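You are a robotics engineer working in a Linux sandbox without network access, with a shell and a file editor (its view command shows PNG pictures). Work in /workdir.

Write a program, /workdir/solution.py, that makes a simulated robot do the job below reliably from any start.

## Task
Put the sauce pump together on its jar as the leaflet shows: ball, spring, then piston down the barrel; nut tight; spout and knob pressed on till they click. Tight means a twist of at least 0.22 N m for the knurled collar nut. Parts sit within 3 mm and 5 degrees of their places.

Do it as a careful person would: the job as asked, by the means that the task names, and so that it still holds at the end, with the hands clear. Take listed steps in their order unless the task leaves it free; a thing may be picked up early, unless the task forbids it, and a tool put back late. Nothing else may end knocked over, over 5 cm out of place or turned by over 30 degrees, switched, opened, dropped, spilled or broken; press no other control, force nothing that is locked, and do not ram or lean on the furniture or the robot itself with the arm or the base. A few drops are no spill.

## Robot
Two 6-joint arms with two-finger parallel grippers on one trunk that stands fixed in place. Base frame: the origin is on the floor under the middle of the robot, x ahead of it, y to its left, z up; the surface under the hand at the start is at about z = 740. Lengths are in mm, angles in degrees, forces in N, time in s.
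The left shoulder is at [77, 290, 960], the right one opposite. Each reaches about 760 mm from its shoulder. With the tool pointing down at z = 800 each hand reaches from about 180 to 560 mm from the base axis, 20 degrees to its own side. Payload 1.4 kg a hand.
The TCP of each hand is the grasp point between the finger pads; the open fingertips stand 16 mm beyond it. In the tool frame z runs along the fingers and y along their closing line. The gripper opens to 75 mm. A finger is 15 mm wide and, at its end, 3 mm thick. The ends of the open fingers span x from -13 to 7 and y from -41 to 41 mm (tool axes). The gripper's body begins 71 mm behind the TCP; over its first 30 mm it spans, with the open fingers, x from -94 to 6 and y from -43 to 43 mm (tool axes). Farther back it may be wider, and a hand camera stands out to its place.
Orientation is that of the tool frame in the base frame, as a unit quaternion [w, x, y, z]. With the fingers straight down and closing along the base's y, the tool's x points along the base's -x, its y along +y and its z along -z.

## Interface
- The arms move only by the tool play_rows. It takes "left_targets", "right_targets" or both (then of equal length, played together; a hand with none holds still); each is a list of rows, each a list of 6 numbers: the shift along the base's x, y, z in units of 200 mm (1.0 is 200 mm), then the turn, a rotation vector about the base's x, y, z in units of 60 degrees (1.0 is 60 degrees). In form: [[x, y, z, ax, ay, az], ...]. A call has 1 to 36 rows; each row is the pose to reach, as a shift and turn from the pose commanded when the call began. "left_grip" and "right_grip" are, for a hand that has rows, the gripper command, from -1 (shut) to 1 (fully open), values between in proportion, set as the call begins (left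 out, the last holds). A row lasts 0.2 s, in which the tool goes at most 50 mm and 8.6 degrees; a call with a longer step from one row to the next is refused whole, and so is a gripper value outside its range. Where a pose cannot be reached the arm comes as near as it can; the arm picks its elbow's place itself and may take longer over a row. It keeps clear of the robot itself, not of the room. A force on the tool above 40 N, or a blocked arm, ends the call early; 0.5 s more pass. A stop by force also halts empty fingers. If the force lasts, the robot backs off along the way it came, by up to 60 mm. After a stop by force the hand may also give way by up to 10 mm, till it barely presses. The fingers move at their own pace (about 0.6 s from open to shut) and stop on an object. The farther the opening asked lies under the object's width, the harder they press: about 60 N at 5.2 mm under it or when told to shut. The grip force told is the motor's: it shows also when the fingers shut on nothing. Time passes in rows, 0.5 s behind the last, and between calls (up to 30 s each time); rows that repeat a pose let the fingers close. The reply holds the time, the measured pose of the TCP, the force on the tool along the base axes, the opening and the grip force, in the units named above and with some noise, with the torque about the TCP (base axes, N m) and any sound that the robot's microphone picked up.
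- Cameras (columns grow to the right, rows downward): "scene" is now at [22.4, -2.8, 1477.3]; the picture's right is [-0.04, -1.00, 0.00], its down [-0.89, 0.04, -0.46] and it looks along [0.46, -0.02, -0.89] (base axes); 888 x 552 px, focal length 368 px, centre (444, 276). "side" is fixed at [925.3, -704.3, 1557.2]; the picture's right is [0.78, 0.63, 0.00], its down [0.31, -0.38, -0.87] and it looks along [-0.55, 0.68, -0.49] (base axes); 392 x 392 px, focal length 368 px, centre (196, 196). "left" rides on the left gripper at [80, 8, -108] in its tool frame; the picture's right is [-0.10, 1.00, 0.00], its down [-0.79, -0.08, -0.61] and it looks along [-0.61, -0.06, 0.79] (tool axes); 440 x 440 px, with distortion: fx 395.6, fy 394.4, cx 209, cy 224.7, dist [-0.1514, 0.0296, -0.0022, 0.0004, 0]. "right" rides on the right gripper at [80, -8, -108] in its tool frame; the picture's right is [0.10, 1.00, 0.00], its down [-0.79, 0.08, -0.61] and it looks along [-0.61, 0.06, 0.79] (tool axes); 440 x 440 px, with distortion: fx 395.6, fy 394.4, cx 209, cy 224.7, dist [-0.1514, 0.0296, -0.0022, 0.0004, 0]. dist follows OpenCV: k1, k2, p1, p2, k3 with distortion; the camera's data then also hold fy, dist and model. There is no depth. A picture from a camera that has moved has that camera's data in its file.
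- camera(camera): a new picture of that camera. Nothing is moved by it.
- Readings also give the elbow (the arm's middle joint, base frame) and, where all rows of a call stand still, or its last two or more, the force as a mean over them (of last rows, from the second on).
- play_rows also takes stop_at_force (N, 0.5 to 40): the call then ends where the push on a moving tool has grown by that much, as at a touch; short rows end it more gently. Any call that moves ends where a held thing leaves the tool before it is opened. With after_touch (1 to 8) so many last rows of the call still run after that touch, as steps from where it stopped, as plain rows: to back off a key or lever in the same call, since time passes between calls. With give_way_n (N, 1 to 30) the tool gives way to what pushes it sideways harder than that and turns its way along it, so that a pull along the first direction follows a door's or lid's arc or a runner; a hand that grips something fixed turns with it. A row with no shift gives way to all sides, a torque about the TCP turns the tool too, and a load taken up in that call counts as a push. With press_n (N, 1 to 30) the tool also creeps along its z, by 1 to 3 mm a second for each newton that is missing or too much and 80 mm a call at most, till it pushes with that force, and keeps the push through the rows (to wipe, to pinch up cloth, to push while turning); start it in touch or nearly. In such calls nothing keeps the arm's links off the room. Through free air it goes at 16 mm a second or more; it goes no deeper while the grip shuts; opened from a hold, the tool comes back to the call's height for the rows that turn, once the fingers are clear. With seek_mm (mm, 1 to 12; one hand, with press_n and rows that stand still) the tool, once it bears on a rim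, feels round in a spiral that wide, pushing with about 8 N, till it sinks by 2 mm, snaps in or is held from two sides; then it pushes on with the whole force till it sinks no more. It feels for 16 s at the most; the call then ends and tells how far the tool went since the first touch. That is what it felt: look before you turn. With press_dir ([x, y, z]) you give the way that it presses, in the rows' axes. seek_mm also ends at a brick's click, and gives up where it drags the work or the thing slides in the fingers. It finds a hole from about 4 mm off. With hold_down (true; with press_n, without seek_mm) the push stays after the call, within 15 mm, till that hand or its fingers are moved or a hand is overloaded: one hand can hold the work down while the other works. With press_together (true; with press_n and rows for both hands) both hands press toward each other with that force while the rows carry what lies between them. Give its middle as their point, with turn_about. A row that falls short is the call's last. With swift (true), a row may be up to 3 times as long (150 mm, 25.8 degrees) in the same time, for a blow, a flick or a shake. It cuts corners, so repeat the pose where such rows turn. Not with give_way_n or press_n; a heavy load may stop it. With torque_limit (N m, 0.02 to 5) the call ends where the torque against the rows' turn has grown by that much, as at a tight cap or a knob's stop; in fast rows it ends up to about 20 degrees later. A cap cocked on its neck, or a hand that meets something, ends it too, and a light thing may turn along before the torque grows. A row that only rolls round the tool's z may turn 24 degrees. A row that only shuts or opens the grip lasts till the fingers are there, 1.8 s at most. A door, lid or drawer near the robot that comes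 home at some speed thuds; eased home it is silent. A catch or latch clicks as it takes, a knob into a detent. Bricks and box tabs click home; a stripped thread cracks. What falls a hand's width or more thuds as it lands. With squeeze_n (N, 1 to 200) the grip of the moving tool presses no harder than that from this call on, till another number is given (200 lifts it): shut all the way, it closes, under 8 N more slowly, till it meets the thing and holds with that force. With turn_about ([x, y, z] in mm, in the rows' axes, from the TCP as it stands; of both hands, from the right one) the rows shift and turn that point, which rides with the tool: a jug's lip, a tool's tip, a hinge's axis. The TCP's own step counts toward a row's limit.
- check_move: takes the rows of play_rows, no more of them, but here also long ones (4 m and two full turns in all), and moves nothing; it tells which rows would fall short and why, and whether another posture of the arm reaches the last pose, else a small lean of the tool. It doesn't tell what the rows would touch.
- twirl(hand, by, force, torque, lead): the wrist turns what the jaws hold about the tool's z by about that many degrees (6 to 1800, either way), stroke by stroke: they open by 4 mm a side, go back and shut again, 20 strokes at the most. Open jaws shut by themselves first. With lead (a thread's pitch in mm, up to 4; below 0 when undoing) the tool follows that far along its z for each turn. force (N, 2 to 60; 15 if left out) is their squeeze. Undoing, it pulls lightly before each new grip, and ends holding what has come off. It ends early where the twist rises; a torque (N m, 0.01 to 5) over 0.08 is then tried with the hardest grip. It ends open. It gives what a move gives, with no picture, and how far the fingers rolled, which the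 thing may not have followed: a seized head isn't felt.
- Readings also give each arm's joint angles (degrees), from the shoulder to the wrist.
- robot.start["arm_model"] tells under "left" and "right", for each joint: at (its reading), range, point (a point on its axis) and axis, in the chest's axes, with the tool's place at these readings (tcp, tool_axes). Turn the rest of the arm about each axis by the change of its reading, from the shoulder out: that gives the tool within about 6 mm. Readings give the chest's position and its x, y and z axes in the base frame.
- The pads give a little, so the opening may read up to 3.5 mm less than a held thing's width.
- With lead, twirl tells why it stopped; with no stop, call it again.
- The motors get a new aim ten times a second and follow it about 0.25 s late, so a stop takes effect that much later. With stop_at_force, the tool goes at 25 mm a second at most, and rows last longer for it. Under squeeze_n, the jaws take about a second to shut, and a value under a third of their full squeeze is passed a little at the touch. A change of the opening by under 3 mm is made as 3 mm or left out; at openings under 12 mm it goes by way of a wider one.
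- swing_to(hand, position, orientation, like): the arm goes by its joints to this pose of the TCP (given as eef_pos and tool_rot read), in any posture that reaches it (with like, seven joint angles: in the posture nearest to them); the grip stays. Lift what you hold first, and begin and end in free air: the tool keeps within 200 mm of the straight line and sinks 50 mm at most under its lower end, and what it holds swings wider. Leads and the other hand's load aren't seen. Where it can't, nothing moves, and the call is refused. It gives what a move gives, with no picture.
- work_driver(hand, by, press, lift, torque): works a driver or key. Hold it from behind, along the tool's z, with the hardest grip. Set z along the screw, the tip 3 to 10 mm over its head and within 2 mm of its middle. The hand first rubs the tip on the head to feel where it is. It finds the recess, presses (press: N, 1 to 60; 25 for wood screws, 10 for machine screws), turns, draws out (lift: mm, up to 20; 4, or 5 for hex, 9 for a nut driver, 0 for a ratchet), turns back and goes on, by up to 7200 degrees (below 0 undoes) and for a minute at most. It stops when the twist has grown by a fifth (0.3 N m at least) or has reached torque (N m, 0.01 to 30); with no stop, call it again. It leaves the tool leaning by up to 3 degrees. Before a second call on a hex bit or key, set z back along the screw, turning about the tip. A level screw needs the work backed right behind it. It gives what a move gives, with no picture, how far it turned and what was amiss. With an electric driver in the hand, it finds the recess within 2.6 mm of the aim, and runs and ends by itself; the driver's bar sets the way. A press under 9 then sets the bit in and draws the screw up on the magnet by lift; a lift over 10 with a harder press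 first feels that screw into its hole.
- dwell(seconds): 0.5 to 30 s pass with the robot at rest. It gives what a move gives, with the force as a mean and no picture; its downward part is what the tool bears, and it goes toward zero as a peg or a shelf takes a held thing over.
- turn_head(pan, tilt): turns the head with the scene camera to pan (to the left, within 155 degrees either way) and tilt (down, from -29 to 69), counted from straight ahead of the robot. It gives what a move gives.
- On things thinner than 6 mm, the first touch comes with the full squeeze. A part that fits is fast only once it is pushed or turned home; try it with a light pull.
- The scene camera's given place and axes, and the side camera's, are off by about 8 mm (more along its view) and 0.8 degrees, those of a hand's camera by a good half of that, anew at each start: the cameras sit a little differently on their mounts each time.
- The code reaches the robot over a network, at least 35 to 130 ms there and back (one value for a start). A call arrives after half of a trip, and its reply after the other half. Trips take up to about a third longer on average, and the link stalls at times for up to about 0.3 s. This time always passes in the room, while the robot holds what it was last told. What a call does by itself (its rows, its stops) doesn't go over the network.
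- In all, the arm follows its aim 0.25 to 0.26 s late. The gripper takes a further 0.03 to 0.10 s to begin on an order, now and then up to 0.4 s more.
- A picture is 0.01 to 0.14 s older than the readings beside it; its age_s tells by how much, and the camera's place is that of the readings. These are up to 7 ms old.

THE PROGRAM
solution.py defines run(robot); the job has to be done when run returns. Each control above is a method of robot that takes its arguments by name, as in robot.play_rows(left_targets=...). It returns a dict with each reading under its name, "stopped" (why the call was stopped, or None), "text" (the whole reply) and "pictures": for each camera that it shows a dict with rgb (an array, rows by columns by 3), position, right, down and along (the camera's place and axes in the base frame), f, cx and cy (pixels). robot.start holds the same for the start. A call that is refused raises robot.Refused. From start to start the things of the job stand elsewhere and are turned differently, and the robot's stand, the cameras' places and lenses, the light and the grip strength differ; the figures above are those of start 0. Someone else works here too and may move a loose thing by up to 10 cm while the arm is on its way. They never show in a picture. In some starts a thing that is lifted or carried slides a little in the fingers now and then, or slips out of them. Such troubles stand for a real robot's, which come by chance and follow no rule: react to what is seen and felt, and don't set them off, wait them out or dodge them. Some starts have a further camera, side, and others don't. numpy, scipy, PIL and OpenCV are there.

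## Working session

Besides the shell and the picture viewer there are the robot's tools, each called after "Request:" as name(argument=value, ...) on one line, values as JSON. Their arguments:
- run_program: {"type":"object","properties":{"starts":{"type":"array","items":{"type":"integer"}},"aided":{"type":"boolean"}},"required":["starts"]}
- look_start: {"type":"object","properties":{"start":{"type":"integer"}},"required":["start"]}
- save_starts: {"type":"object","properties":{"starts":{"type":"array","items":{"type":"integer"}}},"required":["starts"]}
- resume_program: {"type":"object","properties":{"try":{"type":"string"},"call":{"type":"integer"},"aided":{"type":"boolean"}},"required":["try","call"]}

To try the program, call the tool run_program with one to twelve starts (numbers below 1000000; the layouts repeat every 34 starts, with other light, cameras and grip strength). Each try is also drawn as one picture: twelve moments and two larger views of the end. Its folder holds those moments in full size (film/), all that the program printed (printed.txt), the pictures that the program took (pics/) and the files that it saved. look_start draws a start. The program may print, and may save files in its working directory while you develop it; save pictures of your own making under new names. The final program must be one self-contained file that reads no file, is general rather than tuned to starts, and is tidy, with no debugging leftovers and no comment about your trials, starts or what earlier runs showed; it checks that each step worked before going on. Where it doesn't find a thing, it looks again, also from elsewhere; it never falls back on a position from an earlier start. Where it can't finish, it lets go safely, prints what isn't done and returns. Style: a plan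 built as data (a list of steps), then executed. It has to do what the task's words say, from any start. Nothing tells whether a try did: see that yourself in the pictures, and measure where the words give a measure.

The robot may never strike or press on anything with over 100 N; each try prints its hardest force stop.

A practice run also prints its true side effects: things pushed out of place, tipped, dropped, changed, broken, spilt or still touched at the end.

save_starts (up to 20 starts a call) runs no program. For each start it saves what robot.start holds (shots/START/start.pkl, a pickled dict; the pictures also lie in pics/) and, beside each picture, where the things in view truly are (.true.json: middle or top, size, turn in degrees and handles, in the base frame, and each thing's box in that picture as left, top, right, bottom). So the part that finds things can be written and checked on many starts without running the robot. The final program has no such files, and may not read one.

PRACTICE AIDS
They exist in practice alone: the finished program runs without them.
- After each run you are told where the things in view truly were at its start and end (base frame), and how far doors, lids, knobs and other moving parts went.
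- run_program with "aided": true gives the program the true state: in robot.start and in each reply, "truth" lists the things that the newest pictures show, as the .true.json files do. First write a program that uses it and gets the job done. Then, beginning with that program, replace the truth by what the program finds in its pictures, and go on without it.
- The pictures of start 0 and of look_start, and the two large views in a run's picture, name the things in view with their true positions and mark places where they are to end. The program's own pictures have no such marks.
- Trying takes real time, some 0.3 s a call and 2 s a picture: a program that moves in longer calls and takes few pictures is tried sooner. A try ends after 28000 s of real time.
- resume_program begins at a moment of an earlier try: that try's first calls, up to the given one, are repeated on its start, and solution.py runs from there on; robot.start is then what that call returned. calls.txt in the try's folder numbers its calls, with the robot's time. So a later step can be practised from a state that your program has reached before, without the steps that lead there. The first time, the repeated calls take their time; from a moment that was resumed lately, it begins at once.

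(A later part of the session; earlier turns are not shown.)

```bash
cd /workdir && cat build.sh && wc -l src/*.py dev/*.py
```

```text
#!/bin/bash
# usage: build.sh [extra dev files]
cd /workdir; cat src/*.py "$@" > solution.py
   214 src/a_math.py
   206 src/b_shapes.py
    58 src/c_parts.py
   113 src/c_robot.py
   322 src/d_vision.py
   178 src/e_belief.py
   137 src/f_rig.py
   155 src/g_space.py
   154 src/h_eyes.py
   215 src/h_find.py
   206 src/h_scout.py
   246 src/i_grasp.py
   262 src/j_hands.py
   193 src/k_job.py
    86 dev/base.py
   152 dev/bundle.py
    14 dev/classes.py
    19 dev/collect.py
    19 dev/colstat.py
     3 dev/e1.py
    24 dev/e2.py
    23 dev/e3.py
    51 dev/ekf1.py
    26 dev/findtest.py
    79 dev/fingerfit.py
    80 dev/hooks.py
    16 dev/label.py
    27 dev/lib.py
    15 dev/p1.py
    26 dev/p2.py
    20 dev/p3.py
    37 dev/p4.py
    18 dev/p5.py
    15 dev/p6.py
    23 dev/p7.py
    15 dev/replay.py
     5 dev/scenedet.py
    38 dev/sfm.py
    43 dev/sfm2.py
    37 dev/sfm3.py
    16 dev/show.py
    57 dev/smoke.py
    12 dev/world.py
    30 dev/x1.py
  3685 total
```

```bash
cd /workdir && cat src/a_math.py src/b_shapes.py src/c_parts.py src/c_robot.py
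```

```text
"""Assembles the sauce pump on its jar with two arms.

Every part has a geometric model. Fitting the models to the pictures feeds one
Kalman filter that holds the parts' poses together with the errors of the arms'
joints and of the cameras' mounts. Grasps and paths are planned against that
estimate, and PLAN, at the end of the file, lists the steps.
Lengths are in mm, angles in degrees, forces in N.
"""
import functools
import itertools
from dataclasses import dataclass, replace

import cv2
import numpy as np
from scipy.spatial import ConvexHull
from scipy.spatial.transform import Rotation

TABLE_Z = 740.0
BOARD_Z = 750.0
UP = np.array([0.0, 0.0, 1.0])
RAD = np.pi / 180


class Failed(Exception):
    """A step did not work this time; it may be tried again."""


class NoWay(Failed):
    """An arm cannot get there as things stand; nothing has moved."""


# ---------------------------------------------------------------- geometry

def norm(v, keepdims=False):
    return np.sqrt(np.sum(np.square(v), axis=-1, keepdims=keepdims))


def unit(v):
    v = np.asarray(v, float)
    return v / np.maximum(norm(v, keepdims=True), 1e-9)


def ramp(value, low, high):
    return np.clip((value - low) / (high - low), 0, 1)


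def wrap(angle):
    return (angle + 180) % 360 - 180


def heading(v):
    return np.degrees(np.arctan2(v[..., 1], v[..., 0]))


def angle_between(a, b):
    return np.degrees(np.arccos(np.clip(np.sum(unit(a) * unit(b), axis=-1), -1, 1)))


def rot(vector):
    """Rotation matrices from rotation vectors."""
    return Rotation.from_rotvec(np.array(vector, float), degrees=True).as_matrix()


def rotvec(R):
    return Rotation.from_matrix(np.array(R)).as_rotvec(degrees=True)


def about(axis, angle):
    """Rotation matrices about the x, y or z axis (0, 1, 2)."""
    c, s = np.cos(np.radians(angle)), np.sin(np.radians(angle))
    i, j = (axis + 1) % 3, (axis + 2) % 3
    R = np.zeros(np.shape(angle) + (3, 3))
    R[..., axis, axis] = 1
    R[..., i, i], R[..., j, j], R[..., i, j], R[..., j, i] = c, c, -s, s
    return R


def turn_onto(a, b):
    """The smallest rotation that takes direction a to direction b."""
    axis = np.cross(a, b)
    if norm(axis) < 1e-9:
        axis = np.cross(a, [0.6, 0.8, 0.0] if abs(a[2]) > 0.5 else UP)
    return rot(unit(axis) * angle_between(a, b))


def pose(R=None, p=(0.0, 0.0, 0.0)):
    """4 x 4 poses from rotations and positions (either may be a stack)."""
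    R, p = np.eye(3) if R is None else np.asarray(R), np.asarray(p, float)
    T = np.zeros(np.broadcast_shapes(R.shape[:-2], p.shape[:-1]) + (4, 4))
    T[..., :3, :3], T[..., :3, 3], T[..., 3, 3] = R, p, 1
    return T


def inverse(T):
    R = np.swapaxes(T[..., :3, :3], -1, -2)
    return pose(R, -(R @ T[..., :3, 3:])[..., 0])


def carry(T, points):
    """Points (n x 3) taken through a pose or a stack of poses."""
    return np.asarray(points, float) @ np.swapaxes(T[..., :3, :3], -1, -2) + T[..., None, :3, 3]


def place_of(T, point):
    return T[..., :3, :3] @ np.asarray(point, float) + T[..., :3, 3]


def shifted(T, offset):
    return pose(T[..., :3, :3], T[..., :3, 3] + offset)


def nudged(T, delta):
    """T shifted by delta[:3] and turned about its own origin by delta[3:]."""
    return pose(rot(delta[3:]) @ T[:3, :3], T[:3, 3] + delta[:3])


def difference(T, base):
    """The delta for which nudged(base, delta) is T."""
    turn = T[..., :3, :3] @ np.swapaxes(base[..., :3, :3], -1, -2)
    return np.concatenate([T[..., :3, 3] - base[..., :3, 3], rotvec(turn)], axis=-1)


def skew(v):
    return np.cross(np.eye(3), np.asarray(v, float)[..., None, :])


def tilt_of(T):
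    return angle_between(T[..., :3, 2], UP)


# ---------------------------------------------------------------- the arm

BASES = {"left": np.array([60.0, 300.0, 960.0]), "right": np.array([60.0, -300.0, 960.0])}
SHOULDER = np.array([20.0, 0.0, 0.0])
UPPER_ARM = np.array([0.0, 0.0, 264.0])
FOREARM = np.array([245.0, 0.0, 60.0])
WRIST = np.array([0.0, 0.0, -74.0])
HAND = np.array([44.0, 0.0, 166.3])
DOWN = np.diag([-1.0, 1.0, -1.0])
# Joint angles here count from: upper arm upright, forearm level, tool down.
JOINT_LOW = np.array([-145.0, -88.0, -88.0, -178.0, -88.0, -118.0])
JOINT_HIGH = np.array([145.0, 118.0, 85.0, -2.0, 88.0, 118.0])


def chain(hand, q):
    """Points on the six joints, their axes, and the tool's pose."""
    q = np.asarray(q, float)
    yaw = about(2, q[..., 0])
    pitch = [yaw @ about(1, q[..., 1:n].sum(-1)) for n in (2, 3, 4)]
    shoulder = BASES[hand] + yaw @ SHOULDER
    elbow = shoulder + pitch[0] @ UPPER_ARM
    knuckle = elbow + pitch[1] @ FOREARM
    wrist = knuckle + pitch[2] @ WRIST
    R = pitch[2] @ about(0, q[..., 4]) @ about(2, q[..., 5]) @ DOWN
    points = np.stack([BASES[hand] + 0 * wrist, shoulder, elbow, knuckle, wrist, wrist], -2)
    axes = np.stack([yaw[..., 2]] + [yaw[..., 1]] * 3 + [pitch[2][..., 0], -R[..., 2]], -2)
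    return points, axes, pose(R, wrist + R @ HAND)


def forward(hand, q):
    return chain(hand, q)[2]


def room_of(q):
    """How many degrees joint angles keep from the joints' ends and from a stretched elbow."""
    bend = q[..., 2] + np.degrees(np.arctan2(FOREARM[0], FOREARM[2]))
    return np.minimum(np.minimum(q - JOINT_LOW, JOINT_HIGH - q).min(-1), (bend - 8) / 2)


def solve(hand, T):
    """Joint angles for tool poses, and their room."""
    R = T[..., :3, :3]
    wrist = T[..., :3, 3] - R @ HAND - BASES[hand]
    q0 = heading(wrist)
    local = about(2, -q0) @ R @ DOWN
    pitch = np.degrees(np.arctan2(local[..., 0, 2], local[..., 2, 2]))
    q4 = -np.degrees(np.arcsin(np.clip(local[..., 1, 2], -1, 1)))
    q5 = np.degrees(np.arctan2(local[..., 1, 0], local[..., 1, 1]))
    reach = (about(2, -q0) @ wrist[..., None])[..., 0] - SHOULDER - about(1, pitch) @ WRIST
    a, b, d = norm(UPPER_ARM), norm(FOREARM), norm(reach)
    cosine = (d * d - a * a - b * b) / (2 * a * b)
    bend = np.arccos(np.clip(cosine, -1, 1))
    q1 = np.degrees(np.arctan2(reach[..., 0], reach[..., 2])
                    - np.arctan2(b * np.sin(bend), a + b * np.cos(bend)))
    q2 = np.degrees(bend - np.arctan2(FOREARM[0], FOREARM[2]))
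    q = np.stack([q0, q1, q2, wrap(pitch - q1 - q2 + 90) - 90, q4, q5], -1)
    return q, np.where(np.abs(cosine) < 1, room_of(q), -99.0)


def gravity_torques(hand, q):
    """Roughly what the arm's own weight asks of each joint (N m)."""
    points, axes, T = chain(hand, q)
    masses = [(1.2, (points[..., 1, :] + points[..., 2, :]) / 2, 2),
              (1.0, (points[..., 2, :] + points[..., 3, :]) / 2, 3),
              (0.45, (points[..., 3, :] + points[..., 4, :]) / 2, 4),
              (0.4, points[..., 4, :], 5),
              (0.8, place_of(T, [-35, 0, -110]), 6)]
    torques = np.zeros(np.shape(q))
    for mass, centre, joints in masses:
        moments = np.cross(centre[..., None, :] - points, -9.81e-3 * mass * UP)
        torques[..., :joints] += np.sum(moments * axes, -1)[..., :joints]
    return torques


def reading_pose(reply, hand):
    w, x, y, z = reply[hand + "_tool_rot"]
    return pose(Rotation.from_quat([x, y, z, w]).as_matrix(), reply[hand + "_eef_pos"])


def camera_pose(picture):
    u, _, v = np.linalg.svd(np.array([picture["right"], picture["down"], picture["along"]]).T)
    return pose(u @ v, picture["position"])


# ---------------------------------------------------------------- shapes

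class Solid:
    """A profile of (r, z) corners swept round the z axis, or round a core rectangle.

    The profile runs anticlockwise. A third number at a corner tells how well it
    shows as a crease (1 if left out); below 0 it is not matched at all.
    """
    GRID = 0.25
    PAD = 3.0

    def __init__(self, colour, profile, core=(0.0, 0.0), at=None):
        self.colour = colour
        self.corners = np.array([c[:2] for c in profile], float)
        self.crease = np.array([c[2] if len(c) > 2 else 1.0 for c in profile])
        self.core = np.array(core, float)
        self.at = pose() if at is None else at
        self.back = inverse(self.at)
        self.sides = np.roll(self.corners, -1, 0) - self.corners
        self.normals = unit(self.sides[:, ::-1] * [1, -1])
        self.low = np.array([0.0, self.corners[:, 1].min() - self.PAD])
        self.high = self.corners.max(0) + self.PAD
        self.reach = norm(self.core) + self.corners[:, 0].max()
        self.middle = place_of(self.at, [0, 0, (self.low[1] + self.high[1]) / 2])
        self.radius = np.hypot(self.reach, np.ptp(self.corners[:, 1]) / 2)
        self.field = self._distance_field()

    def _distance_field(self):
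        cells = np.meshgrid(*[np.arange(a, b + self.GRID, self.GRID)
                              for a, b in zip(self.low, self.high)], indexing="ij")
        cells = np.stack(cells, -1) + [1e-3, 1e-3]
        distance, inside = np.full(cells.shape[:2], 1e3), np.zeros(cells.shape[:2], bool)
        for corner, side in zip(self.corners, self.sides):
            d = cells - corner
            if corner[0] > 0 or side[0] != 0:
                t = np.clip(d @ side / (side @ side), 0, 1)
                distance = np.minimum(distance, norm(d - t[..., None] * side))
            if side[1] != 0:
                t = d[..., 1] / side[1]
                inside ^= (t >= 0) & (t < 1) & (d[..., 0] < t * side[0])
        return np.where(inside, -distance, distance).astype(np.float32)

    def distance(self, points):
        """Signed distance of points given in the part's frame."""
        p = points @ self.back[:3, :3].T + self.back[:3, 3]
        r = np.hypot(np.maximum(np.abs(p[..., 0]) - self.core[0], 0),
                     np.maximum(np.abs(p[..., 1]) - self.core[1], 0))
        near_r, near_z = np.minimum(r, self.high[0]), np.clip(p[..., 2], self.low[1], self.high[1])
        d = self.field[(near_r / self.GRID + 0.5).astype(int),
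                       ((near_z - self.low[1]) / self.GRID + 0.5).astype(int)]
        beyond = np.hypot(r - near_r, p[..., 2] - near_z)
        return np.where(beyond > 0, beyond + np.maximum(d - 1.2, 0), d)

    def ring(self, r, z, spacing):
        """Points round the sweep at (r, z), with their outward directions."""
        n = 4 * max(2, int(np.pi * r / 2 / spacing + 0.5))
        turn = (np.arange(n) + 0.5) * 2 * np.pi / n
        out = np.stack([np.cos(turn), np.sin(turn)], -1)
        feet = np.sign(out) * self.core
        for axis in (0, 1):
            n = int(2 * self.core[axis] / spacing)
            for side in (-1, 1) if n else ():
                direction = np.tile(np.eye(2)[1 - axis] * side, (n, 1))
                along = np.outer((np.arange(n) + 0.5) * 2 / n - 1, np.eye(2)[axis])
                out = np.vstack([out, direction])
                feet = np.vstack([feet, (direction + along) * self.core])
        return np.c_[feet + r * out, np.full(len(out), z)], np.c_[out, np.zeros(len(out))]

    def skin(self, spacing):
        """Points on the surface with their normals, in the part's frame."""
        points, normals = [], []
        for corner, side, normal in zip(self.corners, self.sides, self.normals):
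            if corner[0] == 0 and side[0] == 0:
                continue
            n = max(1, int(norm(side) / spacing + 0.5))
            for r, z in corner + np.outer((np.arange(n) + 0.5) / n, side):
                p, out = self.ring(r, z, spacing)
                keep = slice(None, None, int(np.clip(spacing / norm(side), 1, 4)))
                points.append(p[keep])
                normals.append((out * normal[0] + UP * normal[1])[keep])
            if normal[0] == 0 and min(corner[0], corner[0] + side[0]) == 0 and self.core.all():
                grid = [np.linspace(-a, a, int(2 * a / spacing) + 1) for a in self.core]
                p = np.array(list(itertools.product(*grid, [corner[1]])))
                points.append(p)
                normals.append(np.tile(UP * normal[1], (len(p), 1)))
        return carry(self.at, np.vstack(points)), np.vstack(normals) @ self.at[:3, :3].T

    def outline(self, eye, spacing):
        """Edges facing the eye: rows of point, tangent, outward, weight, is-contour."""
        eye = place_of(self.back, eye)
        rows = []
        for i, (r, z) in enumerate(self.corners):
            if r == 0 or self.crease[i] < 0:
                continue
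            p, out = self.ring(r, z, spacing)
            faces = [out * n[0] + UP * n[1] for n in (self.normals[i - 1], self.normals[i])]
            facing = [np.sum(face * (eye - p), -1) > 0 for face in faces]
            contour = facing[0] ^ facing[1]
            weight = np.where(contour, 1.0, self.crease[i] * (facing[0] & facing[1]))
            rows.append(np.c_[p, np.cross(UP, out), faces[0] + faces[1], weight, contour])
        feet = self.core * [[1, 1], [1, -1], [-1, 1], [-1, -1]] if self.core.any() else [self.core]
        for i, (corner, side, normal) in enumerate(zip(self.corners, self.sides, self.normals)):
            if abs(normal[0]) < 0.05 or (corner[0] == 0 and side[0] == 0):
                continue
            if max(self.crease[i], self.crease[(i + 1) % len(self.crease)]) < 0:
                continue
            n = max(1, int(norm(side) / spacing + 0.5))
            rz = corner + np.outer((np.arange(n) + 0.5) / n, side)
            for foot, sign in itertools.product(feet, (-1, 1)):
                to_eye = eye[:2] - foot
                cosine = (corner[0] - normal[1] / normal[0] * (eye[2] - corner[1])) / norm(to_eye)
                if abs(cosine) >= 1:
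                    continue
                turn = np.arctan2(to_eye[1], to_eye[0]) + sign * np.arccos(cosine)
                out = np.array([np.cos(turn), np.sin(turn), 0])
                if (out[:2] * foot < 0).any():
                    continue
                row = np.r_[unit(out * side[0] + UP * side[1]), out * normal[0] + UP * normal[1],
                            min(1.0, norm(side) / spacing), 1.0]
                rows.append(np.c_[foot + rz[:, :1] * out[:2], rz[:, 1], np.tile(row, (n, 1))])
        rows = np.vstack(rows) if rows else np.zeros((0, 11))
        rows = rows[rows[:, 9] > 0]
        R = self.at[:3, :3].T
        return np.c_[carry(self.at, rows[:, :3]), rows[:, 3:6] @ R, rows[:, 6:9] @ R, rows[:, 9:]]

    def hides(self, points, eye, slack):
        """Which points (in the part's frame) this solid hides from the eye."""
        ray = unit(eye - points)
        closest = np.sum((self.middle - points) * ray, -1)
        miss = norm(points + closest[:, None] * ray - self.middle)
        half = np.sqrt(np.maximum((self.radius + 3) ** 2 - miss ** 2, 0))
        start, end = np.maximum(closest - half, 0.8), np.minimum(closest + half, norm(eye - points))
        hidden, some = np.zeros(len(points), bool), np.flatnonzero(end > start)
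        if len(some):
            steps = np.linspace(0, 1, int(np.clip(self.radius, 14, 60))) ** 1.4
            t = start[some, None] + np.outer((end - start)[some], steps)
            samples = points[some, None] + t[..., None] * ray[some, None]
            hidden[some] = self.distance(samples).min(1) < slack
        return hidden


def cylinder(colour, radius, z0, z1, at=None, core=(0.0, 0.0), crease=(1, 1)):
    return Solid(colour, [(0, z0), (radius, z0, crease[0]), (radius, z1, crease[1]), (0, z1)],
                 core, at)


class MirrorBall(Solid):
    """Its clearest edge is the line at which it stops mirroring the board."""

    def __init__(self, radius):
        turns = np.linspace(0, np.pi, 17)
        super().__init__("mirror", [(round(radius * np.sin(t), 3), -radius * np.cos(t), 0) for t in turns],
                         at=pose(p=[0, 0, radius]))
        self.size = radius

    def outline(self, eye, spacing):
        rim = super().outline(eye, spacing)
        rim[:, 9] *= 0.4
        to_eye = unit(eye - self.middle)
        horizon = unit(self.ring(1.0, -0.12, 0.17)[0])
        normals = unit(horizon + to_eye)
        along = unit(np.roll(normals, -1, 0) - np.roll(normals, 1, 0))
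        weight = ramp(normals @ to_eye, 0.35, 0.55)
        line = np.c_[self.middle + self.size * normals, along, normals - UP, weight, 0 * weight]
        return np.vstack([rim, line[weight > 0]])


def tube(colour, radius, path):
    """Round pieces along a path; only their flanks count as edges."""
    pieces = []
    for a, b in zip(np.array(path, float), np.array(path[1:], float)):
        length = norm(b - a)
        profile = [(0, 0), (radius, 0, -1), (radius, length / 2, 0), (radius, length, -1), (0, length)]
        pieces.append(Solid(colour, profile, at=pose(turn_onto(UP, unit(b - a)), a)))
    return pieces


class Shape:
    """A rigid thing made of solids. A part's origin is the middle of its underside."""

    def __init__(self, *solids, turns=0):
        self.solids = solids
        self.turns = turns  # looks alike this often in a turn about z; 0 if round
        self.size = max(solid.radius for solid in solids)
        self.spacing = float(np.clip(self.size / 7, 2.5, 14))
        skins = [solid.skin(min(self.spacing, max(solid.radius / 3, 2.5))) for solid in solids]
        self.points = np.vstack([s[0] for s in skins])
        self.normals = np.vstack([s[1] for s in skins])
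        self.colours = np.concatenate([[solid.colour] * len(s[0]) for solid, s in zip(solids, skins)])
        self.middle = (self.points.min(0) + self.points.max(0)) / 2
        self.radius = norm(self.points - self.middle).max() + 2
        self.rims = [carry(s.at, np.vstack([s.ring(r, z, self.spacing)[0] for r, z in s.corners]))
                     for s in solids]

    def lowest(self, R):
        """The point that is lowest in the attitude R."""
        rims = np.vstack(self.rims)
        return rims[np.argmin(rims @ R[2])]

    def distance(self, points):
        return np.min([solid.distance(points) for solid in self.solids], 0)

    def hides(self, points, eye, slack=-0.35):
        return np.any([solid.hides(points, eye, slack) for solid in self.solids], 0)


# ---------------------------------------------------------------- the things

SHAPES = {
    "board": Shape(cylinder("green", 15, -10, 0, core=(135, 405), crease=(0, 1)), turns=1),
    "ring": Shape(Solid("white", [(17, 0, -1), (27, 0, 0), (27, 28), (18.5, 28, 0), (17, 26)])),
    "peg": Shape(Solid("white", [(0, 0), (8, 0, 0), (7.8, 18, 0), (6, 22), (0, 22)])),
    "tee": Shape(Solid("white", [(0, 0), (12, 0, 0), (7, 12.7, 0.3), (7, 18.5, -1), (0, 14.5)])),
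    "stand": Shape(
        Solid("steel", [(0, 0), (16, 0, 0), (13, 10, -1), (5, 10, -1), (5, 22, -1), (0, 22)]),
        cylinder("steel", 1, 0, 25.5, at=pose(p=[60, 0, 0]), core=(3, 11), crease=(0, 1)), turns=1),
    "leaflet": Shape(
        cylinder("white", 1, -2, 0, core=(150, 209), crease=(0, 1),
                 at=pose(about(1, -61.0), [73, 0, 132])), turns=1),
    "jar": Shape(
        Solid("steel", [(0, 16), (8, 16, -1), (8, 120), (4.2, 120, -1), (4.2, 16.5, -1), (0, 16.5)],
              core=(57, 42)),
        Solid("black", [(0, 16.5), (5.8, 16.5, -1), (5.8, 120, -1), (5.7, 120), (5.7, 18, -1), (0, 18)],
              core=(55.4, 40.4)),
        cylinder("black", 8, 0, 16, core=(56.8, 41.8)), turns=2),
    "lid": Shape(
        cylinder("steel", 8.5, 8, 12, core=(58.4, 43.4), crease=(0, 1)),
        Solid("steel", [(0.1, 0, -1), (5, 0, -1), (5, 8, -1), (0.1, 8, -1)], core=(55, 40)),
        Solid("steel", [(17, 12, -1), (22, 12, 0.3), (21, 32), (17.3, 32)]), turns=2),
    "barrel": Shape(
        Solid("white", [(4, 0, -1), (13, 0, 0), (16, 5, 0), (16, 100, 0), (21, 100, 0.5),
                        (21, 109.4, 0.7), (13.6, 110, 0.7), (13, 8, -1), (4, 4, -1)])),
    "ball": Shape(MirrorBall(7.5)),
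    "spring": Shape(cylinder("wire", 11.5, 0.5, 63.7, crease=(0, 0))),
    "piston": Shape(
        Solid("blue", [(0, 0), (10.7, 0, 0), (11.8, 1.5, 0), (11.8, 14), (0, 14)]),
        Solid("steel", [(0, 14), (6, 14, 0.5), (6, 84, 0), (4.5, 87, 0.5), (0, 87)])),
    "bush": Shape(
        Solid("yellow", [(6.3, 0), (12.3, 0, 0), (12.3, 6.5, 0), (20.4, 6.5, 0.3), (20.5, 11.2),
                         (10.4, 11.3, 0.5), (10.5, 22.8, 0.3), (9, 24.3, 0.3), (6.3, 24.3)])),
    "nut": Shape(
        Solid("black", [(23, 0), (27.7, 0, 0), (27.9, 31), (11.1, 31), (11.1, 27, -1), (23, 27, -1)])),
    "spout": Shape(
        Solid("white", [(6, 0, -1), (12.9, 0, 0.3), (13, 29), (5.2, 30, 0.5), (4.2, 39, 0.7), (0, 39),
                        (0, 14), (6, 14, -1)]),
        *tube("white", 5.1, [(13, 0, 22), (78, 0, 21), (87.5, 0, 14), (91, 0, 0)]), turns=1),
    "knob": Shape(
        Solid("brown", [(5, 0), (17.7, 0, 0), (17.9, 14.2, 0.3), (15, 19.6, 0.5), (0, 19.6), (0, 10),
                        (5, 10, -1)])),
}

# What is fixed on the board, in the board's frame.
FIXTURES = {
    "ring": pose(p=[70, 150, 0]),
    "peg": pose(p=[-80, 245, 0]),
    "tee": pose(p=[-80, 160, 0]),
    "stand": pose(about(2, -160.0), [90, -310, 0]),
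}
# Parts that are kept on a fixture, and their pose on it.
KEPT = {"ball": ("tee", pose(p=[0, 0, 14.5])), "spout": ("stand", pose(p=[0, 0, 10]))}
# The tilt at which long parts lie on a level top.
LYING = {"barrel": 87.0, "spring": 90.0, "piston": 94.5}


# ---------------------------------------------------------------- the robot's own shape

OPEN = 75.0
# Cross-sections of a finger: z, and there its least x, greatest x and thickness.
FINGER = [(16.0, -9.0, 5.2, 3.0), (-11.0, -30.0, 5.8, 7.3), (-52.0, -60.0, 6.5, 23.5)]
# The finger's outline as its camera sees it: (z, x) of the back edge, (z, thickness) in front.
FINGER_BACK = np.array([(-32, -43.1), (-20, -35.0), (0, -22.3), (6, -17.9), (12, -12.3), (16, -8.7)])
FINGER_FRONT = np.array([(-40, 18.6), (-12, 7.5), (-6, 6.5), (16, 2.9)])
FINGER_PAD = 0.75


def box(low, high):
    return np.array(list(itertools.product(*zip(low, high))), float)


def gripper_pieces(gap):
    """Corners of convex pieces in the tool frame: the fingers' four first, then the rest."""
    pieces = [np.array([(x, side * (gap / 2 + t), z) for z, back, front, thick in FINGER[k:k + 2]
                        for x in (back, front) for t in (0, thick)])
              for k in (0, 1) for side in (-1, 1)]
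    half = max(gap / 2 + 36, 56)
    return pieces + [box((-92, -half, -71), (7, half, -52)), box((-94, -45, -95), (7, 45, -71)),
                     box((-76, -32, -200), (-12, 32, -95)), box((69, -27, -140), (107, 27, -101)),
                     box((-12, -18, -130), (66, 18, -106))]


class Fingers:
    """The fingers as a shape to fit, which tells how their camera sits."""
    colour, size, spacing, middle = "black", 40.0, 2.0, np.zeros(3)

    def __init__(self, gap):
        self.solids, rows, points = (self,), [], []
        z = np.arange(15.0, -38, -1.5)
        for side in (-1, 1):
            inner = np.c_[np.interp(z, *FINGER_BACK.T), 0 * z + side * (gap / 2 + FINGER_PAD), z]
            outer = np.c_[5.4 - z / 50, side * (gap / 2 + np.interp(z, *FINGER_FRONT.T)), z]
            tip = np.array([(5.1, side * (gap / 2 + t), 16.0) for t in (1.3, 1.8, 2.3)])
            for line, outward in ((inner[z > -31], (0, -side, 0)), (outer, (0, side, 0)), (tip, UP)):
                rows.append(np.c_[line, unit(np.gradient(line, axis=0)),
                                  np.tile([*outward, 1, 0], (len(line), 1))])
            points.append((inner + outer) / 2)
        self.rows, self.points = np.vstack(rows), np.vstack(points)
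        self.normals = np.tile([0.7, 0, -0.7], (len(self.points), 1))
        self.colours = np.array([self.colour] * len(self.points))

    def outline(self, eye, spacing):
        return self.rows

    def hides(self, points, eye):
        return np.zeros(len(points), bool)


class Cloud:
    """Points on the surface of a piece that moves with the tool."""

    def __init__(self, points, padding=0.0):
        self.points, self.padding = points, padding
        self.centre = (points.min(0) + points.max(0)) / 2
        self.radius = norm(points - self.centre).max() + padding


def hexahedron_cloud(corners, spacing, padding):
    cube = corners.reshape(2, 2, 2, 3)
    steps = [np.linspace(0, 1, int(norm(np.diff(cube, axis=k)).max() / spacing + 2)) for k in range(3)]
    points = np.einsum("ai,bj,ck,ijkx->abcx", *[np.c_[1 - t, t] for t in steps], cube)
    inner = np.zeros(points.shape[:3], bool)
    inner[1:-1, 1:-1, 1:-1] = True
    return Cloud(points[~inner], padding)


@functools.lru_cache(64)
def gripper_clouds(gap):
    detail = [(5, 0)] * 2 + [(8, 1)] * 2 + [(15, 3)] * 5
    return [hexahedron_cloud(piece, *d) for piece, d in zip(gripper_pieces(gap), detail)]


class Boxes:
    """The boxes round some pieces, as an obstacle."""

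    def __init__(self, pieces):
        self.centres = np.array([(piece.max(0) + piece.min(0)) / 2 for piece in pieces])
        self.halves = np.array([np.ptp(piece, axis=0) / 2 for piece in pieces])

    def distance(self, points):
        d = np.abs(points[..., None, :] - self.centres) - self.halves
        return (norm(np.maximum(d, 0)) + np.minimum(d.max(-1), 0)).min(-1)


class Balls:
    def __init__(self, centres, radii):
        self.centres, self.radii = centres, radii

    def distance(self, points):
        return (norm(points[..., None, :] - self.centres) - self.radii).min(-1)


# Balls along an arm: from which joint to which, at what share of the way, how large.
LINKS = np.array([(1, 2, t, 42) for t in np.linspace(0, 1, 7)]
                 + [(2, 3, t, 46) for t in np.linspace(1 / 6, 1, 6)] + [(3, 4, 0.5, 42), (3, 4, 1, 42)])
FAR_FROM_HAND = 10  # so many of them, from the shoulder out, can be met by the arm's own hand


def link_balls(points):
    a, b = [points[..., LINKS[:, k].astype(int), :] for k in (0, 1)]
    return a + (b - a) * LINKS[:, 2:3]


TABLE = Boxes([box((100, -900, 600), (1100, 900, TABLE_Z))])
TRUNK = Boxes([box((-300, -520, 600), (156, 520, 868)), box((-300, -520, 600), (146, 520, 874)),
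               box((-60, -50, 870), (50, 50, 1500))]
              + [box(base - [36, 36, 100], base + [36, 36, 0]) for base in BASES.values()])
```

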